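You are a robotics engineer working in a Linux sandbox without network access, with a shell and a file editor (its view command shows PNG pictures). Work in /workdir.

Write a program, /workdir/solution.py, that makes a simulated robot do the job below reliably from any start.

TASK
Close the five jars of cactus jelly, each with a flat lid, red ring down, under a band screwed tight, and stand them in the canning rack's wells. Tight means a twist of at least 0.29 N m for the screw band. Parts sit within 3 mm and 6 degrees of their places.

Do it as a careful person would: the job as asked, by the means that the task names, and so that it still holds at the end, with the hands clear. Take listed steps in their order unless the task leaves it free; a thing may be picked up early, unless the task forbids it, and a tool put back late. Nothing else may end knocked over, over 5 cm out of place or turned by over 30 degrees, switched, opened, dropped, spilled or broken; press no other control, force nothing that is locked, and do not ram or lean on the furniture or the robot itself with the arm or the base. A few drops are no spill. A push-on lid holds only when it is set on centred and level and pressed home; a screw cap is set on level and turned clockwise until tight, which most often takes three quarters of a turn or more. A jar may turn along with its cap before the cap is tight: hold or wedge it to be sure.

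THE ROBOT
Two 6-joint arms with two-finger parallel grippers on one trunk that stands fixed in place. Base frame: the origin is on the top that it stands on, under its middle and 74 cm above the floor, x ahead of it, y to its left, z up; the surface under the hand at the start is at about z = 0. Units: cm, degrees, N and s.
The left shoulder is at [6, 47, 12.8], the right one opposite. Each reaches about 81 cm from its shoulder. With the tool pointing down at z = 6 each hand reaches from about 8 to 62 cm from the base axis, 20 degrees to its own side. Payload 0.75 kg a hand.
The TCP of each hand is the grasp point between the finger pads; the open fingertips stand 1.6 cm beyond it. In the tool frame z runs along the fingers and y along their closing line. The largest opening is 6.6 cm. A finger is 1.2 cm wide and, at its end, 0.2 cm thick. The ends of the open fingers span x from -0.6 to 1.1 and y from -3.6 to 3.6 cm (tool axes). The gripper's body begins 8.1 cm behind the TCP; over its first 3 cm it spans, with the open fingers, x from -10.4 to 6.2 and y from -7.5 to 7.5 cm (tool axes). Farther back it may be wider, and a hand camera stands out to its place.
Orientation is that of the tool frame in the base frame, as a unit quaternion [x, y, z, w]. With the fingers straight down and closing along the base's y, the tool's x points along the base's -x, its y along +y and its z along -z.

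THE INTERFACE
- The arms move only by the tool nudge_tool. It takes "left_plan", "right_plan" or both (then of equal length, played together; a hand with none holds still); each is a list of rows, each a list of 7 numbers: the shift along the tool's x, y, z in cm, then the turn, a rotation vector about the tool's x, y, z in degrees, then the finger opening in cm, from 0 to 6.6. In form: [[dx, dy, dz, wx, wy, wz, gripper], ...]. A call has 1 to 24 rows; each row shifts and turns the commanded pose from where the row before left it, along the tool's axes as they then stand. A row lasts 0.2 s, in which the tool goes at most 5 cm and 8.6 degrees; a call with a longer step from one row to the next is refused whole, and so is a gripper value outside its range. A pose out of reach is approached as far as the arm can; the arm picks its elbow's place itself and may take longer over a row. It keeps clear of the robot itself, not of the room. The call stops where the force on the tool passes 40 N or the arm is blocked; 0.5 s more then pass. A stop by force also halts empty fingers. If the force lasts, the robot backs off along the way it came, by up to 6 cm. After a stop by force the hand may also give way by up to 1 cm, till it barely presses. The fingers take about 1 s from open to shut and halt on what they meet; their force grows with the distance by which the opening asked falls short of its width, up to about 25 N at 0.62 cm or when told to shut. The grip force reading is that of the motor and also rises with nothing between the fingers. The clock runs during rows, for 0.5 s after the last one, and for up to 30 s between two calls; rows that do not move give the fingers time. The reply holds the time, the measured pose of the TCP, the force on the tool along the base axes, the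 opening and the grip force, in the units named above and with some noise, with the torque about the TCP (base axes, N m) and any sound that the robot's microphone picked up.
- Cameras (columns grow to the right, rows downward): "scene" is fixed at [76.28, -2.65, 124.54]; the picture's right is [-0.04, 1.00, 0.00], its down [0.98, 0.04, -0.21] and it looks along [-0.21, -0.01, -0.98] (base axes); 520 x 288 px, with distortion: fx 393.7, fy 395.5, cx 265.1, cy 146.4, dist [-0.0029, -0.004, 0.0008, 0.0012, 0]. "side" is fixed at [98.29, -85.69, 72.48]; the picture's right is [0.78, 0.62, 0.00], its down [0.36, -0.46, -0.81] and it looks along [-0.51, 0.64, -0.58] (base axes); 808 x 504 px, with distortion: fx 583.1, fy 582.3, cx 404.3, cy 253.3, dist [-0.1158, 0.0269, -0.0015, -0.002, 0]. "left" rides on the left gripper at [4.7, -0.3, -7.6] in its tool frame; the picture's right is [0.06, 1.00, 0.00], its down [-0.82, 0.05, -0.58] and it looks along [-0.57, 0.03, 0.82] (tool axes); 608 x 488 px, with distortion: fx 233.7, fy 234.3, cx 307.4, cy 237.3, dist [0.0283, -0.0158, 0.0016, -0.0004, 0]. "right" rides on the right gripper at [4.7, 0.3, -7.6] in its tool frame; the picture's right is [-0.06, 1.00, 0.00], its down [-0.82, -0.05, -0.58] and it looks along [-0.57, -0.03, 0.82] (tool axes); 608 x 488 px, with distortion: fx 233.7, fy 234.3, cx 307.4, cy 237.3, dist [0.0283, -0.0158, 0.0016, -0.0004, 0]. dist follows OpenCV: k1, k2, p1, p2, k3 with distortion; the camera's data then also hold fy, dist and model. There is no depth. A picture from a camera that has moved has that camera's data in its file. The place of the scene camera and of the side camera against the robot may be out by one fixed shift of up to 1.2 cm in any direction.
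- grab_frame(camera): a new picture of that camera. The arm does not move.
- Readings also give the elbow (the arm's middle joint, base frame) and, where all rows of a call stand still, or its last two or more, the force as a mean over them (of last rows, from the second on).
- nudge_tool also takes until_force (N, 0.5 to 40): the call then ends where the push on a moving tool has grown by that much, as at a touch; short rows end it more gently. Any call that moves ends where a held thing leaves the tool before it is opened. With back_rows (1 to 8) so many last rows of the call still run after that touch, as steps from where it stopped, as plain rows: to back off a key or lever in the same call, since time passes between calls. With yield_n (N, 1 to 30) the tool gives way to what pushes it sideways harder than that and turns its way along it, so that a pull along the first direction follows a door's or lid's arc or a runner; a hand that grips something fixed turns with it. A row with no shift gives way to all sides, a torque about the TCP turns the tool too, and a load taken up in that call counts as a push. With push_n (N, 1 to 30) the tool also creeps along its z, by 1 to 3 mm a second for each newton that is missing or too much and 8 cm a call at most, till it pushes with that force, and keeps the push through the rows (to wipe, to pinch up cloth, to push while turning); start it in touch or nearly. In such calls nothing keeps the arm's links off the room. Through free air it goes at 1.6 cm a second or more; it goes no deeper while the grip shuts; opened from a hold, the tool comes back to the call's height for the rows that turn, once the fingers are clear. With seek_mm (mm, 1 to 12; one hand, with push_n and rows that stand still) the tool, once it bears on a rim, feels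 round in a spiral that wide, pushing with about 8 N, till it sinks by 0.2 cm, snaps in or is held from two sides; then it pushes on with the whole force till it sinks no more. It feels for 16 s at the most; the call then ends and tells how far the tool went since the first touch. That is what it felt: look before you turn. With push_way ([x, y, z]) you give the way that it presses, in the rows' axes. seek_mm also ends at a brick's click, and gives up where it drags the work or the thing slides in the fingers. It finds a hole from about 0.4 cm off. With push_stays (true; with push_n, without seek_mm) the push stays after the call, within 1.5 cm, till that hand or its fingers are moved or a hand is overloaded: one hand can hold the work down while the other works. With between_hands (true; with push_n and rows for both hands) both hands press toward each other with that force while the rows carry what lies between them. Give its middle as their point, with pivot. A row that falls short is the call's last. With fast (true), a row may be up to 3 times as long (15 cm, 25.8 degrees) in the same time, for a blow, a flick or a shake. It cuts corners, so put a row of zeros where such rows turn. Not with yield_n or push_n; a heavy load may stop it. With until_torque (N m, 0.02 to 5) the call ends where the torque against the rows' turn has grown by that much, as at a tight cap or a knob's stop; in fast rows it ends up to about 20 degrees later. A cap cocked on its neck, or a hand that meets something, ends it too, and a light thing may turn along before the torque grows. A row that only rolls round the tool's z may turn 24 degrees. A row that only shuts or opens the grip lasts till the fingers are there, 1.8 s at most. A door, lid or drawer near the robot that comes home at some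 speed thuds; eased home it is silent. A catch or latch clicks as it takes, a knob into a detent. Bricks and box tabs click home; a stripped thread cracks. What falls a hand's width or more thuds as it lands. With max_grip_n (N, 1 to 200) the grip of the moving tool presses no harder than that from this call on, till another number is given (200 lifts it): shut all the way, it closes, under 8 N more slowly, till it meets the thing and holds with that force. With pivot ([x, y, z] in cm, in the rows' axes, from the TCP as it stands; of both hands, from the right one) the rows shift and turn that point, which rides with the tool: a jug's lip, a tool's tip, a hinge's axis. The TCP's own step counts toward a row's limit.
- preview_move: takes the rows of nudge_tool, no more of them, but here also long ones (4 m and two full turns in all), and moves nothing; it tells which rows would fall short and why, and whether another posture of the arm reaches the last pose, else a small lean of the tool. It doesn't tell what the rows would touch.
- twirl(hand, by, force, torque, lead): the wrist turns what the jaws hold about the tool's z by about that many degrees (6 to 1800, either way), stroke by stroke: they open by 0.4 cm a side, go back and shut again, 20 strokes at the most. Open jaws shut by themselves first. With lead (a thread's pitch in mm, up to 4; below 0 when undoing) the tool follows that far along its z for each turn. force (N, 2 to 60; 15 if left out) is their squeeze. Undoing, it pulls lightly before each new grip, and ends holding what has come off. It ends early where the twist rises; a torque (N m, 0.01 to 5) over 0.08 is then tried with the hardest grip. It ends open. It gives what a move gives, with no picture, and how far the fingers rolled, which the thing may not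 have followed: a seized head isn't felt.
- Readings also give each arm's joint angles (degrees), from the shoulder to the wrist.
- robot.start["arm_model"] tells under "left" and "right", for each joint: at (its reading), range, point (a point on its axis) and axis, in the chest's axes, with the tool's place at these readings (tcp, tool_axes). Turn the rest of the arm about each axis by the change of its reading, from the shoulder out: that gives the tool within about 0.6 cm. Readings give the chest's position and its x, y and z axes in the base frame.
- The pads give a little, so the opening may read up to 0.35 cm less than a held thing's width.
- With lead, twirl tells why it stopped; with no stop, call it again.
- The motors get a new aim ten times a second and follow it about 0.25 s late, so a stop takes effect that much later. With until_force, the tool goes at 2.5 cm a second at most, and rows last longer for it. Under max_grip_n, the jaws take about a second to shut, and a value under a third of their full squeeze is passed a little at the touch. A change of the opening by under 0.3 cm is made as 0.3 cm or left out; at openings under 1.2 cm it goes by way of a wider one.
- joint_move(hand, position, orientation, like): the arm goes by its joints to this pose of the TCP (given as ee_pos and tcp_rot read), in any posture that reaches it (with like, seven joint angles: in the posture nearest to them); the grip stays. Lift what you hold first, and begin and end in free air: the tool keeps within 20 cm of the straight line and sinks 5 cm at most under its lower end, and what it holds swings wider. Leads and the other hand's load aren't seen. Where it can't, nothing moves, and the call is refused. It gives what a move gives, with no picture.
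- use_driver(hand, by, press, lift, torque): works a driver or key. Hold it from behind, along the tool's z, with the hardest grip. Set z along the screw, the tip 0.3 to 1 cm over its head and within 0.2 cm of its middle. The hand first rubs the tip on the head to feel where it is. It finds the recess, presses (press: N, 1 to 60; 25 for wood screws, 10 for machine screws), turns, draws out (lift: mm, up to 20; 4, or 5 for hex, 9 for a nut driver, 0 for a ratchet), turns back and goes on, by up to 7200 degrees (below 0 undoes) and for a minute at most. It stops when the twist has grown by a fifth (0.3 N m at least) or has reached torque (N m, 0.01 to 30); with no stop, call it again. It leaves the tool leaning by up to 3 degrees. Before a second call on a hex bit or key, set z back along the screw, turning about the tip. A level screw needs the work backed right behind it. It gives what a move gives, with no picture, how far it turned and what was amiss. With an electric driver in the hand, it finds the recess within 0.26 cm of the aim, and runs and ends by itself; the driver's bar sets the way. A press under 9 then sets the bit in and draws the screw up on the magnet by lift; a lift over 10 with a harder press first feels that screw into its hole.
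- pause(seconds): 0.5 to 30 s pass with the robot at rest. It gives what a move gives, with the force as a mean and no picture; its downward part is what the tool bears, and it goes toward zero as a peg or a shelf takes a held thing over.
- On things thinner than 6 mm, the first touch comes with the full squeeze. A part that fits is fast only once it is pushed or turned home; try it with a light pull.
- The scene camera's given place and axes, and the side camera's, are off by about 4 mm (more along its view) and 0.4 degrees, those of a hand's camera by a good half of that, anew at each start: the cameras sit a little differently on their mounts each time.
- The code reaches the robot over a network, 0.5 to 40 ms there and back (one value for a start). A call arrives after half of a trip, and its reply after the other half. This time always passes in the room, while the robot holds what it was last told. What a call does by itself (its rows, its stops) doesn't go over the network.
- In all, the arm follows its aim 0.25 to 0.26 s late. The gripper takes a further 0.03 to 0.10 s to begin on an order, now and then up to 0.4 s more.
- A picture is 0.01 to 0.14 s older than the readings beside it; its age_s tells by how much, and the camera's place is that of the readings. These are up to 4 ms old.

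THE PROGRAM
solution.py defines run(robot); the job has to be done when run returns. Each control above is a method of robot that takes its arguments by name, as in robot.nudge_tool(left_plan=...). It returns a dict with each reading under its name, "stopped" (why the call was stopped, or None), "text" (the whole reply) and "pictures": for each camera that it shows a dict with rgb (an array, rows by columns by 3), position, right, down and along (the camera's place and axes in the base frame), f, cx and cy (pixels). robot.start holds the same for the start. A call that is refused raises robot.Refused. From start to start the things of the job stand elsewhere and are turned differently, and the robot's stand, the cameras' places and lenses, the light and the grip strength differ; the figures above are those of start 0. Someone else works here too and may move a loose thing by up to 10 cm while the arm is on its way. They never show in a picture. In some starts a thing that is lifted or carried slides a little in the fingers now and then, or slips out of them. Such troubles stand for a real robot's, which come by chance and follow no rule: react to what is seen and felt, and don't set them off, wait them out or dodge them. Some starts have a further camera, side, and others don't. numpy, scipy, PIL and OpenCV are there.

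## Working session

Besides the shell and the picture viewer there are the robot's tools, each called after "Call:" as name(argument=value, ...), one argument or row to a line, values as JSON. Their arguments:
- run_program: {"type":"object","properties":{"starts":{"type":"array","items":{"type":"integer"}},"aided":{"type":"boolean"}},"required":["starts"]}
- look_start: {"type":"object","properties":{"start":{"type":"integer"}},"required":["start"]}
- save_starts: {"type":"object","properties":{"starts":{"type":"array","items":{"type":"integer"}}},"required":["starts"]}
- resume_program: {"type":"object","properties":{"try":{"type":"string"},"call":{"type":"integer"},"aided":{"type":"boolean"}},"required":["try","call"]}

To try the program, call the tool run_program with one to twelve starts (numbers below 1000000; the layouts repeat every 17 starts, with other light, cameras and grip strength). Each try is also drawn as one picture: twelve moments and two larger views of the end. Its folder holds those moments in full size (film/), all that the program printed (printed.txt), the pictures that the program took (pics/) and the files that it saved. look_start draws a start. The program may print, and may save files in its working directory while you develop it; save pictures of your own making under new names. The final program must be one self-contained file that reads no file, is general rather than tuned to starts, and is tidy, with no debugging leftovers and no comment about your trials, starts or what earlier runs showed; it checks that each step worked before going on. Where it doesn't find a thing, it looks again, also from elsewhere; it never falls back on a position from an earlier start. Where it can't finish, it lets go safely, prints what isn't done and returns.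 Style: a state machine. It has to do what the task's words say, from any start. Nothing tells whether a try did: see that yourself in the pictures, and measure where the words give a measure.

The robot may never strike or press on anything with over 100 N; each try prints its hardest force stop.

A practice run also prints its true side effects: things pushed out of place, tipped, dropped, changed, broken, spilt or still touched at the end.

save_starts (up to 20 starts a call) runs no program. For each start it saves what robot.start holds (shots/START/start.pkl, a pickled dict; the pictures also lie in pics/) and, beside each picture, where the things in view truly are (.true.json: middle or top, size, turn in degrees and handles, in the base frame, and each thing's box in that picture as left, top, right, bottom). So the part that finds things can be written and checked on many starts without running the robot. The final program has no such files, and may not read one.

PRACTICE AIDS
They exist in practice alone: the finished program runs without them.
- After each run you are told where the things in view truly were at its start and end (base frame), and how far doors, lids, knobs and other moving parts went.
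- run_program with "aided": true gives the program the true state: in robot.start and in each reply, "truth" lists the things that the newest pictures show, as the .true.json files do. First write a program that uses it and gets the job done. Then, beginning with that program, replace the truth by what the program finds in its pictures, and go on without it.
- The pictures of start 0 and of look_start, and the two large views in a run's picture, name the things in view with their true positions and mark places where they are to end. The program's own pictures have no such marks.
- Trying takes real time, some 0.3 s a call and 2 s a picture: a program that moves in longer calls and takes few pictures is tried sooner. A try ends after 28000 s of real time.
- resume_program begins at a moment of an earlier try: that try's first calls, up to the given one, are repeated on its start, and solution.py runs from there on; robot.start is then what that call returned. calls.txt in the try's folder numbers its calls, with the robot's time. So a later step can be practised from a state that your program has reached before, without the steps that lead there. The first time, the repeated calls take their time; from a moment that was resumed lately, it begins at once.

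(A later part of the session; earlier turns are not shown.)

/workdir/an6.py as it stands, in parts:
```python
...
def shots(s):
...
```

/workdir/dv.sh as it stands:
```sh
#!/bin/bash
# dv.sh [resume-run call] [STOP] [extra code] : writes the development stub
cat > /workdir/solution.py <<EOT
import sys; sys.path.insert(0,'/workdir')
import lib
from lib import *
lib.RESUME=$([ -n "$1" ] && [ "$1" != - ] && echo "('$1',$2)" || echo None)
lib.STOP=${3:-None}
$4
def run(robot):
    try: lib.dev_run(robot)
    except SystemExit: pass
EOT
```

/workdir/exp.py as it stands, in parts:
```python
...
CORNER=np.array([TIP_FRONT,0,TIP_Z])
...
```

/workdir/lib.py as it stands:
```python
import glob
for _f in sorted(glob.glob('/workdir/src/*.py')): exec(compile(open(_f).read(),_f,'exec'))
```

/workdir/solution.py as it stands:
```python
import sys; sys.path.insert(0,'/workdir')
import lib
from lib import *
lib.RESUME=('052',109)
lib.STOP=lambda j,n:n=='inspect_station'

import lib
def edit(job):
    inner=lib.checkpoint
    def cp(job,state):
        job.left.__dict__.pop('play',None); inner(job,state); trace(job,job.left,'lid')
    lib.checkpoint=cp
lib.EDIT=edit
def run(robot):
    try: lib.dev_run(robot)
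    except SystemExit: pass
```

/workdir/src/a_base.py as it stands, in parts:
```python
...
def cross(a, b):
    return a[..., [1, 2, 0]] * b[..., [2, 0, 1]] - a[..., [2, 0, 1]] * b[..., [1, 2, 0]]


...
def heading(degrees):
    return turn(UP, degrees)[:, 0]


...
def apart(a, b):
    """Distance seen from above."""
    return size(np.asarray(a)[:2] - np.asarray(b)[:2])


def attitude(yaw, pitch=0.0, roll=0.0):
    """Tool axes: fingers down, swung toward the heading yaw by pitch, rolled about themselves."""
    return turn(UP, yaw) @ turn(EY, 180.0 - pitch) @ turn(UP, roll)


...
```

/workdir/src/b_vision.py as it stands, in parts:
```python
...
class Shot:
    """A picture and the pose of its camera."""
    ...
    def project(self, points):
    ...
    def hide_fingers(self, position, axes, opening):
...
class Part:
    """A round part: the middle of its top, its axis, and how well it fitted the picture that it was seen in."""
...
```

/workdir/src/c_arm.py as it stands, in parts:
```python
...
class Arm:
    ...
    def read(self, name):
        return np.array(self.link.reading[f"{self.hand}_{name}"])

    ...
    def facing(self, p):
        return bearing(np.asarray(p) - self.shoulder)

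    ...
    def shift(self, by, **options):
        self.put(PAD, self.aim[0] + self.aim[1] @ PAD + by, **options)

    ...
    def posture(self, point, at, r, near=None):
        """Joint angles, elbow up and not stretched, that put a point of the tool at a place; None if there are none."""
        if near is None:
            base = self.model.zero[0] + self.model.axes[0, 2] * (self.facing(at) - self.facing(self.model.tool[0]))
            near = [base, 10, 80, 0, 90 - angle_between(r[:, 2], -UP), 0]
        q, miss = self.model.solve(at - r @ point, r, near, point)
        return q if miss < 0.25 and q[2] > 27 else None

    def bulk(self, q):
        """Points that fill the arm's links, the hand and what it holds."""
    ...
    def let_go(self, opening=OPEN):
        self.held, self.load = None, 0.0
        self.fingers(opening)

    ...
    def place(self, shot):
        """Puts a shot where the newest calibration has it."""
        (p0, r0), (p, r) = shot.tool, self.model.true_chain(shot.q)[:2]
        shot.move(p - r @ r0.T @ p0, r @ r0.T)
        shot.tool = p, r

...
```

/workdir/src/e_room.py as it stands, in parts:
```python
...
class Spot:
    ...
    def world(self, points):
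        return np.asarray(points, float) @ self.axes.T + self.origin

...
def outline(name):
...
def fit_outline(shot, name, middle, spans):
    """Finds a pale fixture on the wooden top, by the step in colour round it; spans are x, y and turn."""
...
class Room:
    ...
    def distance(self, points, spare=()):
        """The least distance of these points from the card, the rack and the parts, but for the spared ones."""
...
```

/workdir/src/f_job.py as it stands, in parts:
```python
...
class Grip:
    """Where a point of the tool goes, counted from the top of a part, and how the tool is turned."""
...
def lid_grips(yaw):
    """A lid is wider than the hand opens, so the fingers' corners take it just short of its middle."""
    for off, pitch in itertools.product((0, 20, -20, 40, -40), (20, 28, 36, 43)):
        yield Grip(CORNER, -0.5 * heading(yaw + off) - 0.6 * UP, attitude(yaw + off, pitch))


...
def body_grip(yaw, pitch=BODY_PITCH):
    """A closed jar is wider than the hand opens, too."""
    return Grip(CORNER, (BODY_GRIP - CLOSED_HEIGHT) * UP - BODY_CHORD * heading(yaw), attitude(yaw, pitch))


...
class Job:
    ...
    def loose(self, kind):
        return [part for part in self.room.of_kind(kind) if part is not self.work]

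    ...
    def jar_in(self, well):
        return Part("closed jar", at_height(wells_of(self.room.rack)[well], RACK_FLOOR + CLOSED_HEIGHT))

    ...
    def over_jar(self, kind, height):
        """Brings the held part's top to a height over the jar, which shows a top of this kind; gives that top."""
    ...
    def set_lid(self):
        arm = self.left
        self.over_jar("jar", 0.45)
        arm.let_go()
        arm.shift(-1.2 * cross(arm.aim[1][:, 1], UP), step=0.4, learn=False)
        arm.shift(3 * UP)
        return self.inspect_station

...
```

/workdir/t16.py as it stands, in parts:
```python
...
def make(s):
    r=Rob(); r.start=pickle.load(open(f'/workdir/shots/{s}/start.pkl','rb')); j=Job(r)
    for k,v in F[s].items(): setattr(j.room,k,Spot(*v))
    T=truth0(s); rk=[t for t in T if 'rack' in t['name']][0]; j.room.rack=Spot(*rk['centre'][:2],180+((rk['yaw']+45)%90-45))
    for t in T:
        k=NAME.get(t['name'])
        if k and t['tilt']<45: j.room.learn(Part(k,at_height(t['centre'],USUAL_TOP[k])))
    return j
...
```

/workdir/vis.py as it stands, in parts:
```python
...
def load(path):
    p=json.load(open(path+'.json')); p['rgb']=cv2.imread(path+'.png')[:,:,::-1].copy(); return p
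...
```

Call:
resume_program(
  try="052_start3",
  call=109,
  aided=true,
)

```text
start 3: the program ran to its end; ended at 200 s after 19 calls; force stops 0; side effects: none; picture: runs/053_start3/film.png
truly, at the start (base frame, cm): canning rack middle [52.1, -4.1, 1.9], turned 3.0 degrees; jelly jar middle [50.8, -49.0, 5.8], turned 145.0 degrees; flat lid middle [59.4, 18.0, 2.4], turned 93.0 degrees; jelly jar middle [61.6, -28.0, 5.8], turned 7.0 degrees; flat lid middle [58.8, 28.4, 2.4], turned 93.0 degrees; jelly jar middle [61.4, -47.4, 5.8], turned 71.0 degrees; flat lid middle [58.3, 38.8, 2.4], turned 93.0 degrees; jelly jar middle [34.2, -26.4, 5.8], turned 8.0 degrees; flat lid middle [57.7, 49.2, 2.4], turned 93.0 degrees; jelly jar middle [46.3, -23.2, 5.8], turned 15.0 degrees; flat lid middle [48.1, 22.6, 2.4], turned 93.0 degrees; screw band middle [37.4, 16.8, 1.8], turned 93.0 degrees; screw band middle [34.0, 27.2, 1.8], turned -111.0 degrees; screw band middle [36.3, 37.6, 1.8], turned 93.0 degrees; screw band middle [32.9, 47.8, 1.8], turned 4.0 degrees; screw band middle [47.0, 43.4, 1.8], turned 93.0 degrees
truly, at the end (base frame, cm): canning rack middle [52.1, -4.1, 1.9], turned 3.0 degrees; jelly jar middle [50.8, -49.0, 5.8], turned 145.0 degrees; flat lid middle [59.4, 18.0, 2.4], turned 93.0 degrees; jelly jar middle [61.6, -28.0, 5.8], turned 7.0 degrees; flat lid middle [58.8, 28.4, 2.4], turned 93.0 degrees; jelly jar middle [61.4, -47.4, 5.8], turned 71.0 degrees; flat lid middle [58.3, 38.8, 2.4], turned 93.0 degrees; jelly jar middle [34.2, -26.4, 5.8], turned 8.0 degrees; flat lid middle [57.7, 49.2, 2.4], turned 93.0 degrees; jelly jar middle [36.5, 5.7, 4.8], turned 34.0 degrees; flat lid middle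 [36.5, 5.7, 9.6], turned 99.0 degrees; screw band middle [45.6, 31.6, 1.8], turned 119.0 degrees; screw band middle [34.0, 27.2, 1.8], turned -111.0 degrees; screw band middle [36.3, 37.6, 1.8], turned 93.0 degrees; screw band middle [32.9, 47.8, 1.8], turned 4.0 degrees; screw band middle [47.0, 43.4, 1.8], turned 93.0 degrees
109 == set_lid t 189 real 97
111    ~ corner [37.32  5.84 12.42] F [ 1.4 -1.9  3. ] w 6.16 6.7 rows 5 ([37.5, 4.4, 13.1], 1)
113    ~ corner [37.28  5.82 12.22] F [ 1.4 -3.1  1.4] w 6.16 6.4 rows 1 ([37.5, 4.4, 12.9], 1)
114 hold lid q 0.73 0.94 moved [ 0.17 -0.09  0.  ] 0.5 w 6.16 6.4 ahead/up [1.   0.76]
114 hold lid [37.9   5.16 12.95] lean 0.5 q 0.73 0.94 | true [37.5, 4.4, 12.9] d [ 0.39  0.76 -0.13] tilt 1
114 under it [0.19 0.05 0.02] q 0.90 0.69
116    ~ corner [36.28  7.19 10.1 ] F [ 7.2 -8.3  0.4] w 6.16 6.7 rows 4 ([36.5, 5.8, 10.7], 1)
118    ~ corner [36.4   7.27 10.13] F [-0.7  0.1 -1.3] w 6.16 6.4 rows 1 ([36.6, 5.8, 10.7], 0)
120    ~ corner [36.28  7.15  9.52] F [-2.4  4.4  4.8] w 6.19 7.3 rows 4 ([36.5, 5.7, 10.1], 0)
122    ~ corner [36.3   7.13  9.5 ] F [-7.1  7.6  6. ] w 6.19 7.1 rows 1 ([36.6, 5.5, 9.9], 4)
124    ~ corner [36.45  7.09  9.15] F [ 0.3 -0.9  3.2] w 6.6 0.0 rows 1 ([36.5, 5.7, 9.6], 0)
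126    ~ corner [35.68  8.24  8.69] F [ 5.1 -7.9  0.4] w 6.6 0.1 rows 5 ([36.5, 5.7, 9.6], 0)
128    ~ corner [35.62  8.46 11.69] F [-0.8  0.8 -4.1] w 6.6 0.0 rows 3 ([36.5, 5.7, 9.6], 0)
128 == inspect_station t 200 real 123
```

```bash
cd /workdir && python3 - <<'EOF'
s=open('src/f_job.py').read()
s=s.replace("yield Grip(CORNER, -0.5 * heading(yaw + off) - 0.6 * UP, attitude(yaw + off, pitch))","yield Grip(CORNER, -(0.64 - 0.006 * (pitch - 20)) * heading(yaw + off) - 0.42 * UP, attitude(yaw + off, pitch))")
s=s.replace('''        self.over_jar("jar", 0.45)
        arm.let_go()
        arm.shift(-1.2 * cross(arm.aim[1][:, 1], UP), step=0.4, learn=False)
''','''        self.over_jar("jar", (arm.held.centre - CORNER) @ arm.held.normal + 0.17)
        arm.let_go()
        arm.shift(-1.2 * cross(arm.aim[1][:, 1], UP) + 0.2 * UP, step=0.4, learn=False)
''')
open('src/f_job.py','w').write(s)
EOF
./dv.sh 046 64 None "lib.WATCH='scene'
def edit(job): job.station=np.array([36.7,6.5,0.0])
lib.EDIT=edit"
```

```text
(no output)
```

Call:
resume_program(
  try="046_start3",
  call=64,
  aided=true,
)

```text
start 3: the program ran to its end; ended at 376 s after 218 calls; force stops 0; side effects: cj band1 is still touched; picture: runs/054_start3/film.png
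truly, at the start (base frame, cm): canning rack middle [52.1, -4.1, 1.9], turned 3.0 degrees; jelly jar middle [50.8, -49.0, 5.8], turned 145.0 degrees; flat lid middle [59.4, 18.0, 2.4], turned 93.0 degrees; jelly jar middle [61.6, -28.0, 5.8], turned 7.0 degrees; flat lid middle [58.8, 28.4, 2.4], turned 93.0 degrees; jelly jar middle [61.4, -47.4, 5.8], turned 71.0 degrees; flat lid middle [58.3, 38.8, 2.4], turned 93.0 degrees; jelly jar middle [34.2, -26.4, 5.8], turned 8.0 degrees; flat lid middle [57.7, 49.2, 2.4], turned 93.0 degrees; jelly jar middle [46.3, -23.2, 5.8], turned 15.0 degrees; flat lid middle [48.1, 22.6, 2.4], turned 93.0 degrees; screw band middle [37.4, 16.8, 1.8], turned 93.0 degrees; screw band middle [34.0, 27.2, 1.8], turned -111.0 degrees; screw band middle [36.3, 37.6, 1.8], turned 93.0 degrees; screw band middle [32.9, 47.8, 1.8], turned 4.0 degrees; screw band middle [47.0, 43.4, 1.8], turned 93.0 degrees
truly, at the end (base frame, cm): canning rack middle [52.1, -4.1, 1.9], turned 3.0 degrees; jelly jar middle [50.8, -49.0, 5.8], turned 145.0 degrees; flat lid middle [59.4, 18.0, 2.4], turned 93.0 degrees; jelly jar middle [61.6, -28.0, 5.8], turned 7.0 degrees; flat lid middle [58.8, 28.4, 2.4], turned 93.0 degrees; jelly jar middle [61.4, -47.4, 5.8], turned 71.0 degrees; flat lid middle [58.3, 38.8, 2.4], turned 93.0 degrees; jelly jar middle [34.2, -26.4, 5.8], turned 8.0 degrees; flat lid middle [57.7, 49.2, 2.4], turned 93.0 degrees; jelly jar middle [36.8, 4.4, 8.8], turned -49.0 degrees; flat lid middle [37.0, 4.7, 13.6], turned -21.0 degrees; screw band middle [45.6, 31.6, 1.8], turned 119.0 degrees; screw band middle [36.9, 4.6, 13.1], turned 47.0 degrees; screw band middle [36.3, 37.6, 1.8], turned 93.0 degrees; screw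 band middle [32.9, 47.8, 1.8], turned 4.0 degrees; screw band middle [47.0, 43.4, 1.8], turned 93.0 degrees
9  3.9 18. ] T [-0.26 -0.01 -0.1 ] jar [36.3, 5.7, 4.8] 34.0 band [36.3, 5.7, 9.2] 179.0
244   roll  -42 18 e [-0.35  0.07 -0.01] F [-6.5  6.1 18.5] T [-0.34 -0.12 -0.13] jar [36.3, 5.7, 4.8] 34.0 band [36.3, 5.7, 9.2] 148.0
246   roll  -12 18 e [-0.1   0.19 -0.04] F [-7.4  8.  18.2] T [-0.11 -0.11 -0.31] jar [36.6, 5.7, 4.8] 21.0 band [36.6, 5.7, 9.2] 119.0
248   roll   -2 28 e [ 0.11  0.26 -0.04] F [-8.6  9.  27.7] T [-0.16 -0.05 -0.44] jar [36.7, 5.7, 4.8] 12.0 band [36.7, 5.7, 9.2] 110.0
250   roll    8 28 e [ 0.24  0.2  -0.04] F [-5.6  5.1 28.2] T [-0.36  0.03 -0.53] jar [36.9, 5.6, 4.8] 3.0 band [36.9, 5.6, 9.2] 100.0
252   roll   18 28 e [ 0.32  0.17 -0.04] F [ 4.6 -5.  34.2] T [ 0.02  0.31 -0.43] jar [36.9, 5.5, 4.8] -7.0 band [36.9, 5.5, 9.2] 90.0
254   roll   28 28 e [ 0.25  0.14 -0.05] F [-3.8  3.7 29.6] T [-0.2   0.02 -0.48] jar [36.8, 5.5, 4.8] -17.0 band [36.8, 5.5, 9.2] 80.0
256   roll   38 28 e [ 0.25  0.   -0.03] F [ 2.5 -3.3 31.8] T [ 0.01  0.15 -0.43] jar [36.8, 5.3, 4.8] -27.0 band [36.8, 5.3, 9.2] 70.0
258   roll   48 28 e [ 0.15 -0.13 -0.04] F [ 6.5 -9.4 34.7] T [ 0.17  0.31 -0.47] jar [36.6, 5.2, 4.8] -37.0 band [36.6, 5.2, 9.2] 60.0
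260   roll   58 28 e [-0.14 -0.34 -0.04] F [  6.5 -10.7  35.4] T [ 0.45  0.23 -0.34] jar [36.3, 5.0, 4.8] -47.0 band [36.3, 5.0, 9.2] 50.0
262   roll   68 28 e [-0.41 -0.46 -0.06] F [  5.9 -10.1  33.9] T [ 0.19  0.17 -0.4 ] jar [36.0, 4.9, 4.8] -57.0 band [36.0, 4.9, 9.2] 40.0
264   roll   68  0 e [-0.24 -0.18  0.  ] F [-4.   4.9 -2.1] T [-0.11 -0.1  -0.07] jar [36.0, 4.9, 4.8] -58.0 band [36.0, 4.9, 9.2] 38.0
265 twists [0.26 0.39 0.48 0.38 0.43 0.38 0.42 0.29 0.35]
265 == inspect_station t 358 real 368
268 station shows band off 0.85 rise 0.38 lean 0.4
268 top band [36.41  5.69  9.85] lean 0.4 q 0.74 1.00 | true [36.0, 4.9, 9.2] d [ 0.4   0.78 -0.18] tilt 0
268 == take_band t 362 real 373
270 examine band [36.39  5.69  9.85] lean 0.3 q 0.75 1.00 | true [36.0, 4.9, 9.2] d [ 0.39  0.79 -0.18] tilt 0
279 hold band q 0.51 0.73 moved [ 0.03  0.21 -1.03] 8.0 w 0.67 33.5 ahead/up [-0.78 -1.27]
279 hold band [36.26  6.5  10.3 ] lean 8.6 q 0.51 0.73 | true [35.5, 5.7, 10.0] d [ 0.64  0.74 -0.52] tilt 11
279 == set_band t 373 real 389
282 hold band q 0.80 0.71 moved [-0.34  0.13  0.35] 3.1 w 0.67 32.7 ahead/up [-0.97 -0.38]
282 hold band [37.24  5.32 13.89] lean 3.1 q 0.80 0.71 | true [36.9, 4.6, 13.1] d [ 0.3   0.71 -0.04] tilt 3
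282 under it [-0.13 -0.89 -0.09] q 0.36 0.28
Trouble: the jar is not where it was
```

```bash
cd /workdir && cut -c1-170 runs/054*/printed.txt | head -75
```

```text
64 == take_lid t 129 real 0
67 examine lid [48.2 23.6  2.6] lean 0.5 q 0.77 1.00 | true [48.1, 22.6, 2.4] d [0.1  1.   0.02] tilt 0
74 examine lid [48.16 23.64  2.65] lean 0.1 q 0.76 1.00 | true [48.1, 22.6, 2.4] d [0.06 1.04 0.07] tilt 0
79 hold lid q 0.73 0.94 moved [ 0.06  0.02 -0.01] 0.6 w 6.46 4.7 ahead/up [0.63 0.38]
79 hold lid [48.18 23.71  5.56] lean 0.4 q 0.73 0.94 | true [48.1, 22.7, 5.3] d [0.08 1.01 0.08] tilt 0
79 == take_jar t 142 real 17
82 examine jar [ 46.62 -22.08  10.53] lean 1.1 q 0.85 1.00 | true [46.3, -23.2, 5.8] d [ 0.34  1.2  -0.07] tilt 0
90 == bring_jar t 158 real 45
101 == inspect_station t 180 real 86
103 station shows jar off 0.16 rise -0.16 lean 0.2
103 top jar [36.77  6.35  9.44] lean 0.2 q 0.89 0.90 | true [36.3, 5.6, 4.8] d [ 0.48  0.75 -0.16] tilt 0
103 == set_lid t 184 real 94
106 hold lid q 0.75 0.94 moved [ 0.03  0.12 -0.01] 0.7 w 6.44 5.4 ahead/up [0.61 0.4 ]
106 hold lid [37.76  5.44 13.01] lean 1.0 q 0.75 0.94 | true [37.3, 4.7, 12.9] d [ 0.46  0.74 -0.07] tilt 1
106 under it [-0.03  0.01  0.01] q 0.88 0.63
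112 == inspect_station t 193 real 111
115 station shows jar off 0.03 rise 0.03 lean 0.1
115 top jar [36.76  6.38  9.47] lean 0.1 q 0.85 1.00 | true [36.3, 5.6, 4.8] d [ 0.46  0.77 -0.13] tilt 0
115 == take_lid t 196 real 117
118 examine lid [58.99 19.42  6.41] lean 1.1 q 0.68 0.95 | true [58.8, 18.2, 6.2] d [0.19 1.22 0.03] tilt 1
125 examine lid [58.06 20.04  6.34] lean 0.7 q 0.68 0.95 | true [57.9, 18.9, 6.2] d [ 0.16  1.14 -0.04] tilt 1
131 hold lid q 0.71 0.95 moved [ 0.13 -0.09 -0.1 ] 0.1 w 6.42 3.4 ahead/up [0.82 0.38]
131 hold lid [58.25 20.1   9.37] lean 0.1 q 0.71 0.95 | true [58.1, 19.0, 9.2] d [ 0.15  1.1  -0.01] tilt 1
131 == set_lid t 209 real 144
133 hold lid q 0.72 0.95 moved [ 0.01  0.14 -0.05] 0.5 w 6.42 3.5 ahead/up [0.81 0.39]
133 hold lid [37.82  5.33 12.88] lean 0.5 q 0.72 0.95 | true [37.4, 4.6, 12.8] d [ 0.42  0.73 -0.1 ] tilt 0
133 under it [-0.04  0.01 -0.03] q 0.89 0.65
145 == inspect_station t 224 real 167
147 station shows lid off 0.05 rise 0.21 lean 0.3
147 top lid [36.76  6.43  9.68] lean 0.3 q 0.77 1.00 | true [36.3, 5.7, 9.6] d [ 0.46  0.73 -0.1 ] tilt 0
147 == take_band t 226 real 170
149 examine band [34.07 28.02  2.71] lean 1.0 q 0.58 1.00 | true [34.0, 27.2, 1.8] d [0.06 0.81 0.08] tilt 0
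156 hold band q 0.91 0.56 moved [-0.17  0.27  0.08] 2.5 w 0.81 33.2 ahead/up [-0.61  0.47]
156 hold band [34.07 28.1   5.9 ] lean 2.1 q 0.91 0.56 | true [34.1, 27.3, 5.0] d [-0.    0.81  0.07] tilt 1
156 == set_band t 237 real 183
159 hold band q 0.75 0.57 moved [ 0.06  0.15 -0.05] 1.5 w 0.81 32.8 ahead/up [-0.6   0.38]
159 hold band [37.71  5.28 13.56] lean 1.7 q 0.75 0.57 | true [37.3, 4.5, 13.0] d [ 0.4   0.8  -0.27] tilt 1
159 under it [-0.01  0.04  0.24] q 0.75 0.34
171 == inspect_station t 253 real 210
174 station shows band off 0.11 rise 1.05 lean 1.0
174 top band [36.67  6.45 10.52] lean 1.0 q 0.60 1.00 | true [36.2, 5.6, 9.8] d [ 0.45  0.85 -0.11] tilt 0
174 == tighten t 256 real 214
181 idle 0.039804087752133774 band [-0.02 -0.24 -0.16] 0.5245901639344263
190   roll -162  8 e [0.05 0.06 0.29] F [ 0.7 -0.9 13.9] T [0.41 0.01 0.01] jar [36.3, 5.6, 4.8] 37.0 band [36.3, 5.6, 9.8] -130.0
192   roll -162 18 e [0.05 0.07 0.29] F [-1.1  1.7 16.2] T [0.44 0.23 0.03] jar [36.2, 5.6, 4.8] 37.0 band [36.3, 5.7, 9.8] -130.0
194   roll -132 18 e [-0.03 -0.    0.25] F [-2.   1.  17.6] T [-0.11  0.08 -0.16] jar [36.2, 5.7, 4.8] 37.0 band [36.2, 5.7, 9.8] -159.0
196   roll -102 18 e [-0.1  -0.04  0.22] F [-3.   3.1 16.8] T [-0.01  0.08 -0.11] jar [36.2, 5.7, 4.8] 37.0 band [36.2, 5.7, 9.7] 171.0
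198   roll  -72 18 e [-0.24 -0.02  0.2 ] F [-3.3  2.6 17.4] T [-0.23 -0.03 -0.13] jar [36.2, 5.7, 4.8] 37.0 band [36.2, 5.7, 9.7] 140.0
200   roll  -42 18 e [-0.28 -0.03  0.12] F [-4.8  3.5 16.4] T [-0.2  -0.12 -0.11] jar [36.2, 5.7, 4.8] 37.0 band [36.2, 5.7, 9.6] 110.0
202   roll  -12 18 e [-0.31  0.01  0.07] F [-2.8  0.6 19.3] T [-0.35  0.07 -0.08] jar [36.2, 5.7, 4.8] 37.0 band [36.2, 5.7, 9.6] 80.0
204   roll   18 18 e [-0.29  0.05  0.06] F [-2.2  2.5 21. ] T [-0.14  0.05 -0.13] jar [36.2, 5.6, 4.8] 36.0 band [36.3, 5.6, 9.6] 50.0
206   roll   48 18 e [-0.22  0.12  0.04] F [-2.1  1.8 21.7] T [-0.07  0.05 -0.11] jar [36.3, 5.6, 4.8] 36.0 band [36.3, 5.6, 9.5] 20.0
208   roll   78 18 e [-0.13  0.19 -0.  ] F [-2.2  2.8 20.7] T [ 0.04  0.14 -0.1 ] jar [36.3, 5.6, 4.8] 36.0 band [36.3, 5.6, 9.5] -10.0
210   roll  108 18 e [-0.03  0.18 -0.05] F [-3.   3.4 20. ] T [ 0.01 -0.02 -0.05] jar [36.3, 5.6, 4.8] 35.0 band [36.3, 5.6, 9.4] -40.0
212   roll  138 18 e [ 0.06  0.17 -0.11] F [ 1.1 -0.5 23.1] T [ 0.28 -0.03 -0.1 ] jar [36.3, 5.6, 4.8] 35.0 band [36.3, 5.6, 9.4] -70.0
214   roll  160 18 e [ 0.09  0.15 -0.13] F [-8.   9.7 17.9] T [-0.12  0.22 -0.09] jar [36.3, 5.6, 4.8] 35.0 band [36.3, 5.6, 9.4] -92.0
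216   roll  160  0 e [ 0.33 -0.16 -0.11] F [-2.8  4.3 -2.4] T [-0.01 -0.1   0.05] jar [36.3, 5.7, 4.8] 35.0 band [36.3, 5.7, 9.4] -92.0
217 twists []
217 == inspect_station t 303 real 285
221 station shows band off 0.10 rise 0.52 lean 0.3
221 top band [36.76  6.46  9.98] lean 0.3 q 0.71 1.00 | true [36.3, 5.7, 9.4] d [ 0.46  0.77 -0.25] tilt 0
221 == tighten t 313 real 293
225 idle 0.04992748808148198 band [-0.03 -0.27  0.06] 0.6827956989247311
234   roll -162  8 e [ 0.07 -0.07  0.19] F [ 0.5 -1.7 13.2] T [ 0.42  0.08 -0.03] jar [36.4, 5.7, 4.8] 35.0 band [36.4, 5.7, 9.4] -92.0
236   roll -162 18 e [ 0.02 -0.04  0.16] F [ 2.  -4.  18.9] T [ 0.54 -0.03  0.08] jar [36.3, 5.7, 4.8] 35.0 band [36.3, 5.7, 9.4] -92.0
238   roll -132 18 e [-0.11 -0.07  0.15] F [ 0.5 -0.6 18.1] T [-0.12 -0.02 -0.13] jar [36.3, 5.7, 4.8] 35.0 band [36.3, 5.7, 9.3] -121.0
240   roll -102 18 e [-0.23 -0.06  0.09] F [-2.2  0.8 16.5] T [ 0.1  -0.02 -0.11] jar [36.3, 5.7, 4.8] 34.0 band [36.3, 5.7, 9.3] -151.0
242   roll  -72 18 e [-0.34  0.02  0.06] F [-4.9  3.9 18. ] T [-0.26 -0.01 -0.1 ] jar [36.3, 5.7, 4.8] 34.0 band [36.3, 5.7, 9.2] 179.0
244   roll  -42 18 e [-0.35  0.07 -0.01] F [-6.5  6.1 18.5] T [-0.34 -0.12 -0.13] jar [36.3, 5.7, 4.8] 34.0 band [36.3, 5.7, 9.2] 148.0
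246   roll  -12 18 e [-0.1   0.19 -0.04] F [-7.4  8.  18.2] T [-0.11 -0.11 -0.31] jar [36.6, 5.7, 4.8] 21.0 band [36.6, 5.7, 9.2] 119.0
248   roll   -2 28 e [ 0.11  0.26 -0.04] F [-8.6  9.  27.7] T [-0.16 -0.05 -0.44] jar [36.7, 5.7, 4.8] 12.0 band [36.7, 5.7, 9.2] 110.0
250   roll    8 28 e [ 0.24  0.2  -0.04] F [-5.6  5.1 28.2] T [-0.36  0.03 -0.53] jar [36.9, 5.6, 4.8] 3.0 band [36.9, 5.6, 9.2] 100.0
252   roll   18 28 e [ 0.32  0.17 -0.04] F [ 4.6 -5.  34.2] T [ 0.02  0.31 -0.43] jar [36.9, 5.5, 4.8] -7.0 band [36.9, 5.5, 9.2] 90.0
254   roll   28 28 e [ 0.25  0.14 -0.05] F [-3.8  3.7 29.6] T [-0.2   0.02 -0.48] jar [36.8, 5.5, 4.8] -17.0 band [36.8, 5.5, 9.2] 80.0
256   roll   38 28 e [ 0.25  0.   -0.03] F [ 2.5 -3.3 31.8] T [ 0.01  0.15 -0.43] jar [36.8, 5.3, 4.8] -27.0 band [36.8, 5.3, 9.2] 70.0
```

```bash
cd /workdir && cat > t17.py <<'EOF'
from t16 import *
import lib; lib.log=lambda *a:None
for s in range(17):
    j=make(s); R=j.right; room=j.room
    out='%2d '%s
    for pitch in (45,52):
      best=[]
      for dx in (0,1.2,2.4,4):
        corner=room.mat.world(np.array([3.7+dx,3.7,1.0])-np.array([*MAT_SIZE,0])/2)
        ws=sorted(map(j.jar_in,range(5)),key=lambda o:apart(o.centre,R.shoulder))
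        jar=Part('closed jar',corner+10.02*UP)
        for off in (-10,0,10,20,30):
            g=body_grip(R.facing(corner)+off,pitch); at=jar.centre+g.offset
            qs=[R.posture(CORNER,at+a*g.ahead+u*UP,g.r) for a,u in ((-2,0),(2.4,1))]
            if any(q is None for q in qs): continue
            B=np.vstack([R.bulk(q) for q in qs]); room.parts=[]
            card=room.distance(B,[room.rack]); gs=sorted(w.distance(B).min() for w in ws)
            best.append((min(card,gs[1]),card,gs[0],gs[1],dx,off,qs[1][2]))
      out+=' | best %.1f card %.1f jars %.1f %.1f dx %.0f off %3d q2 %.0f'%max(best) if best else ' | none'
    print(out)
EOF
python3 t17.py
```

```text
 0  | best 2.1 card 2.2 jars -0.9 2.1 dx 1 off  10 q2 45 | best 2.5 card 2.5 jars -0.9 2.6 dx 0 off  10 q2 59
 1  | best 0.7 card 0.7 jars 2.8 3.7 dx 0 off   0 q2 66 | best 1.4 card 1.4 jars 2.8 2.9 dx 0 off   0 q2 74
 2  | best 3.4 card 4.4 jars 1.3 3.4 dx 0 off  20 q2 56 | best 3.4 card 3.4 jars 3.6 3.8 dx 0 off   0 q2 69
 3  | best 1.5 card 1.5 jars 2.2 3.2 dx 0 off  30 q2 39 | best 2.4 card 2.4 jars 1.6 2.8 dx 0 off  30 q2 50
 4  | best 1.7 card 1.7 jars -0.2 2.1 dx 1 off   0 q2 66 | best 1.4 card 1.4 jars -2.4 1.4 dx 4 off   0 q2 69
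 5  | best 0.6 card 0.6 jars 1.4 4.8 dx 0 off   0 q2 59 | best 1.0 card 1.0 jars 1.4 3.4 dx 0 off   0 q2 68
 6  | best 1.6 card 1.6 jars 2.0 3.1 dx 0 off  10 q2 61 | best 2.2 card 2.2 jars 2.0 2.3 dx 0 off  10 q2 70
 7  | best 2.0 card 2.0 jars 1.5 4.2 dx 0 off  10 q2 64 | best 2.2 card 2.2 jars 0.2 2.7 dx 2 off  10 q2 68
 8  | best 1.6 card 1.6 jars 3.5 4.2 dx 0 off  10 q2 64 | best 1.9 card 1.9 jars 4.1 5.1 dx 0 off   0 q2 73
 9  | best 0.1 card 0.1 jars -0.1 1.7 dx 1 off  20 q2 36 | best 1.1 card 1.3 jars -0.2 1.1 dx 0 off  30 q2 44
10  | best 1.2 card 1.2 jars 6.6 7.0 dx 0 off   0 q2 61 | best 1.4 card 1.4 jars 6.0 7.0 dx 0 off   0 q2 70
11  | best 2.0 card 2.0 jars 3.3 3.5 dx 0 off   0 q2 68 | best 2.0 card 2.0 jars 2.2 2.5 dx 1 off   0 q2 73
12  | best 2.4 card 3.4 jars -0.8 2.4 dx 1 off  10 q2 62 | best 1.5 card 5.1 jars -2.3 1.5 dx 4 off  10 q2 65
13  | best 3.0 card 3.0 jars 4.2 5.9 dx 0 off  10 q2 67 | best 3.4 card 3.4 jars 4.9 6.1 dx 0 off  10 q2 75
14  | best 1.8 card 1.8 jars 0.9 1.9 dx 0 off   0 q2 66 | best 1.6 card 1.7 jars 1.4 1.6 dx 0 off -10 q2 73
15  | best 2.0 card 2.0 jars -0.2 2.0 dx 0 off  10 q2 59 | best 1.0 card 3.2 jars -1.6 1.0 dx 2 off  10 q2 63
16  | best 3.2 card 3.3 jars -0.8 3.2 dx 2 off   0 q2 69 | best 2.1 card 2.7 jars -0.2 2.1 dx 2 off -10 q2 76
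```

```bash
cd /workdir && cat > t19.py <<'EOF'
from t16 import *
import lib; lib.log=lambda *a:None
OFFS=(-30,-20,-10,0,10,20,30)
for s in range(17):
    j=make(s); R=j.right; room=j.room; out='%2d '%s
    ws=[j.jar_in(k) for k in range(5)]; loose=sorted(j.loose('jar'),key=lambda jar:apart(jar.centre,room.rack.origin)); room.parts=[]
    for pitch in (45,52,57):
        corner=room.mat.world(np.array([3.7,3.7,1.0])-np.array([*MAT_SIZE,0])/2); T={}
        for k,jar in enumerate(ws+[Part('closed jar',corner+10.02*UP)]):
            T[k]=[]
            for off in OFFS:
                g=body_grip(R.facing(jar.centre)+off,pitch+7*(k<5)); at=jar.centre+g.offset
                qs=[R.posture(CORNER,at+a*g.ahead+u*UP,g.r) for a,u in (((-2,0),(2.4,1)) if k==5 else ((-2,0),(0,0),(1.2,3)))]
                if any(q is None for q in qs): continue
                B=np.vstack([R.bulk(q) for q in qs])
                T[k].append((room.distance(B,[room.rack]),[w.distance(B).min() for w in ws],[w.distance(B).min() for w in loose]))
        def gap(k,filled): return max([min([c]+[g[i] for i in filled]+l[len(filled)+1:]) for c,g,l in T[k]],default=-9)
        res=max((min(gap(k,o[:n]) for n,k in enumerate(o)),o) for o in itertools.permutations(range(5)))
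        res2=max((min(min(gap(k,o[:n]),gap(5,o[:n])) for n,k in enumerate(o)),o) for o in itertools.permutations(range(5)))
        out+=' | p%d wells %.1f all %.1f'%(pitch,res[0],res2[0])
    print(out)
EOF
python3 t19.py
```

```text
 0  | p45 wells 3.2 all 0.3 | p52 wells 2.8 all 0.5 | p57 wells 2.7 all 0.8
 1  | p45 wells 2.9 all 0.7 | p52 wells 2.9 all 1.4 | p57 wells 2.9 all 1.6
 2  | p45 wells 2.9 all 2.9 | p52 wells 2.8 all 2.8 | p57 wells 2.8 all 2.8
 3  | p45 wells 3.0 all 1.5 | p52 wells 2.9 all 1.9 | p57 wells 2.9 all 2.1
 4  | p45 wells 2.7 all 0.5 | p52 wells 2.4 all -0.0 | p57 wells 2.1 all -0.4
 5  | p45 wells 2.8 all 0.6 | p52 wells 2.6 all 1.0 | p57 wells 2.0 all 0.9
 6  | p45 wells 3.0 all 1.6 | p52 wells 2.8 all 2.0 | p57 wells 2.8 all 1.7
 7  | p45 wells 3.2 all 1.5 | p52 wells 2.8 all 1.4 | p57 wells 2.7 all 0.4
 8  | p45 wells 2.8 all 1.6 | p52 wells 2.9 all 1.9 | p57 wells 2.9 all 1.5
 9  | p45 wells 3.2 all 0.1 | p52 wells 2.7 all 0.0 | p57 wells 2.7 all 0.4
10  | p45 wells 2.0 all 1.2 | p52 wells 2.3 all 1.4 | p57 wells 2.5 all 1.5
11  | p45 wells 3.0 all 2.0 | p52 wells 2.9 all 2.0 | p57 wells 2.8 all 1.1
12  | p45 wells 3.0 all 1.3 | p52 wells 2.9 all 1.2 | p57 wells 3.0 all 0.8
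13  | p45 wells 2.9 all 2.9 | p52 wells 2.9 all 2.9 | p57 wells 2.9 all 2.6
14  | p45 wells 1.9 all 1.6 | p52 wells 2.1 all 1.4 | p57 wells 2.0 all 0.7
15  | p45 wells 2.9 all 0.9 | p52 wells 2.8 all 0.6 | p57 wells 2.8 all 0.0
16  | p45 wells 2.9 all 1.1 | p52 wells 2.9 all 1.0 | p57 wells 2.9 all 0.7
```

```bash
cd /workdir && cat > ld.py <<'EOF'
from lib import *
import glob,json,os
def folder(run): return sorted(glob.glob('/workdir/runs/%s*'%run))[-1]
def job_of(run,call=None):
    d=folder(run); calls=sorted(int(f.split('_')[-1][:-4]) for f in glob.glob(d+'/state_*.pkl'))
    return pickle.load(open(d+'/state_%d.pkl'%(calls[-1] if call is None else call),'rb'))[0]
def shots_of(run,job=None):
    """count -> shot"""
    d=folder(run); out={}
    pics=[f for f in sorted(glob.glob(d+'/pics/*.png'),key=lambda f:int(os.path.basename(f).split('_')[0])) if not os.path.basename(f).startswith('000_')]
    grabs=[int(l.split()[0]) for l in open(d+'/calls.txt') if 'grab_frame' in l][-len(pics):]
    by=dict(zip(grabs,pics))
    for count,hand,origin,axes,tool,q,width,focal,middle,dist,held in pickle.load(open(d+'/shots.pkl','rb')):
        if count not in by: continue
        f=by[count]; assert hand in f,(f,hand)
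        sh=Shot(dict(rgb=cv2.imread(f)[...,::-1],position=origin,right=axes[0],down=axes[1],along=axes[2],f=focal[0],fy=focal[1],cx=middle[0],cy=middle[1],dist=dist))
        sh.tool,sh.q,sh.hand,sh.width,sh.file=tool,q,hand,width,f; sh.held=held and Part(*held)
        sh.hide_fingers(*tool,width)
        if job: getattr(job,hand).place(sh)
        out[count]=sh
    return out
def canvas(sh,zoom=1): return cv2.resize(np.ascontiguousarray(sh.image[...,::-1]).astype(np.uint8),None,fx=zoom,fy=zoom,interpolation=cv2.INTER_CUBIC)
def dots(im,sh,pts,zoom=1,col=(0,255,0)):
    for p in (sh.project(pts)+.5)*zoom-.5:
        if np.abs(p).max()<5000: cv2.circle(im,(int(p[0]*16),int(p[1]*16)),20,col,-1,8,4)
def sheet(ims,cols,name='w/a.png'):
    H=max(i.shape[0] for i in ims);W=max(i.shape[1] for i in ims)
    out=np.zeros((H*((len(ims)+cols-1)//cols),W*cols,3),np.uint8)
    for k,i in enumerate(ims): out[k//cols*H:k//cols*H+i.shape[0],k%cols*W:k%cols*W+i.shape[1]]=i
    cv2.imwrite('/workdir/'+name,out)
EOF
cat > t20.py <<'EOF'
from ld import *
job=job_of('046',49); S=shots_of('046',job); ims=[]
c=job.room.card; print(c.origin,c.yaw)
for k,sh in S.items():
    if sh.hand=='right':
        f=fit_outline(sh,'card',(*c.origin[:2],c.yaw),(2.5,2.5,4)); print(k,f.origin,f.yaw,f.quality)
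        im=canvas(sh); dots(im,sh,f.world(outline('card')[0])); cv2.putText(im,str(k),(5,20),0,.7,(0,255,0),2); ims.append(cv2.resize(im,None,fx=.7,fy=.7))
sheet(ims,4)
EOF
python3 t20.py
```

```text
[27.2 -0.6  0. ] 0.625
27 [22.6 -5.2  0. ] 9.125 0.0
29 [22.6 -5.2  0. ] 9.125 0.0
31 [26.85 -1.25  0.  ] -0.5 0.23447207
33 [27.3 -0.4  0. ] -0.625 0.027777778
35 [23.75 -4.35  0.  ] 4.125 0.027774692
37 [27.85 -1.4   0.  ] -0.625 0.12755646
39 [27.1 -1.   0. ] -1.5 0.5067136
41 [27.2  4.   0. ] -1.25 0.29384544
44 [22.6 -2.8  0. ] 7.125 0.0
46 [23.8 -4.8  0. ] 8.125 0.0
48 [26.9  -2.85  0.  ] 7.75 0.027777486
```

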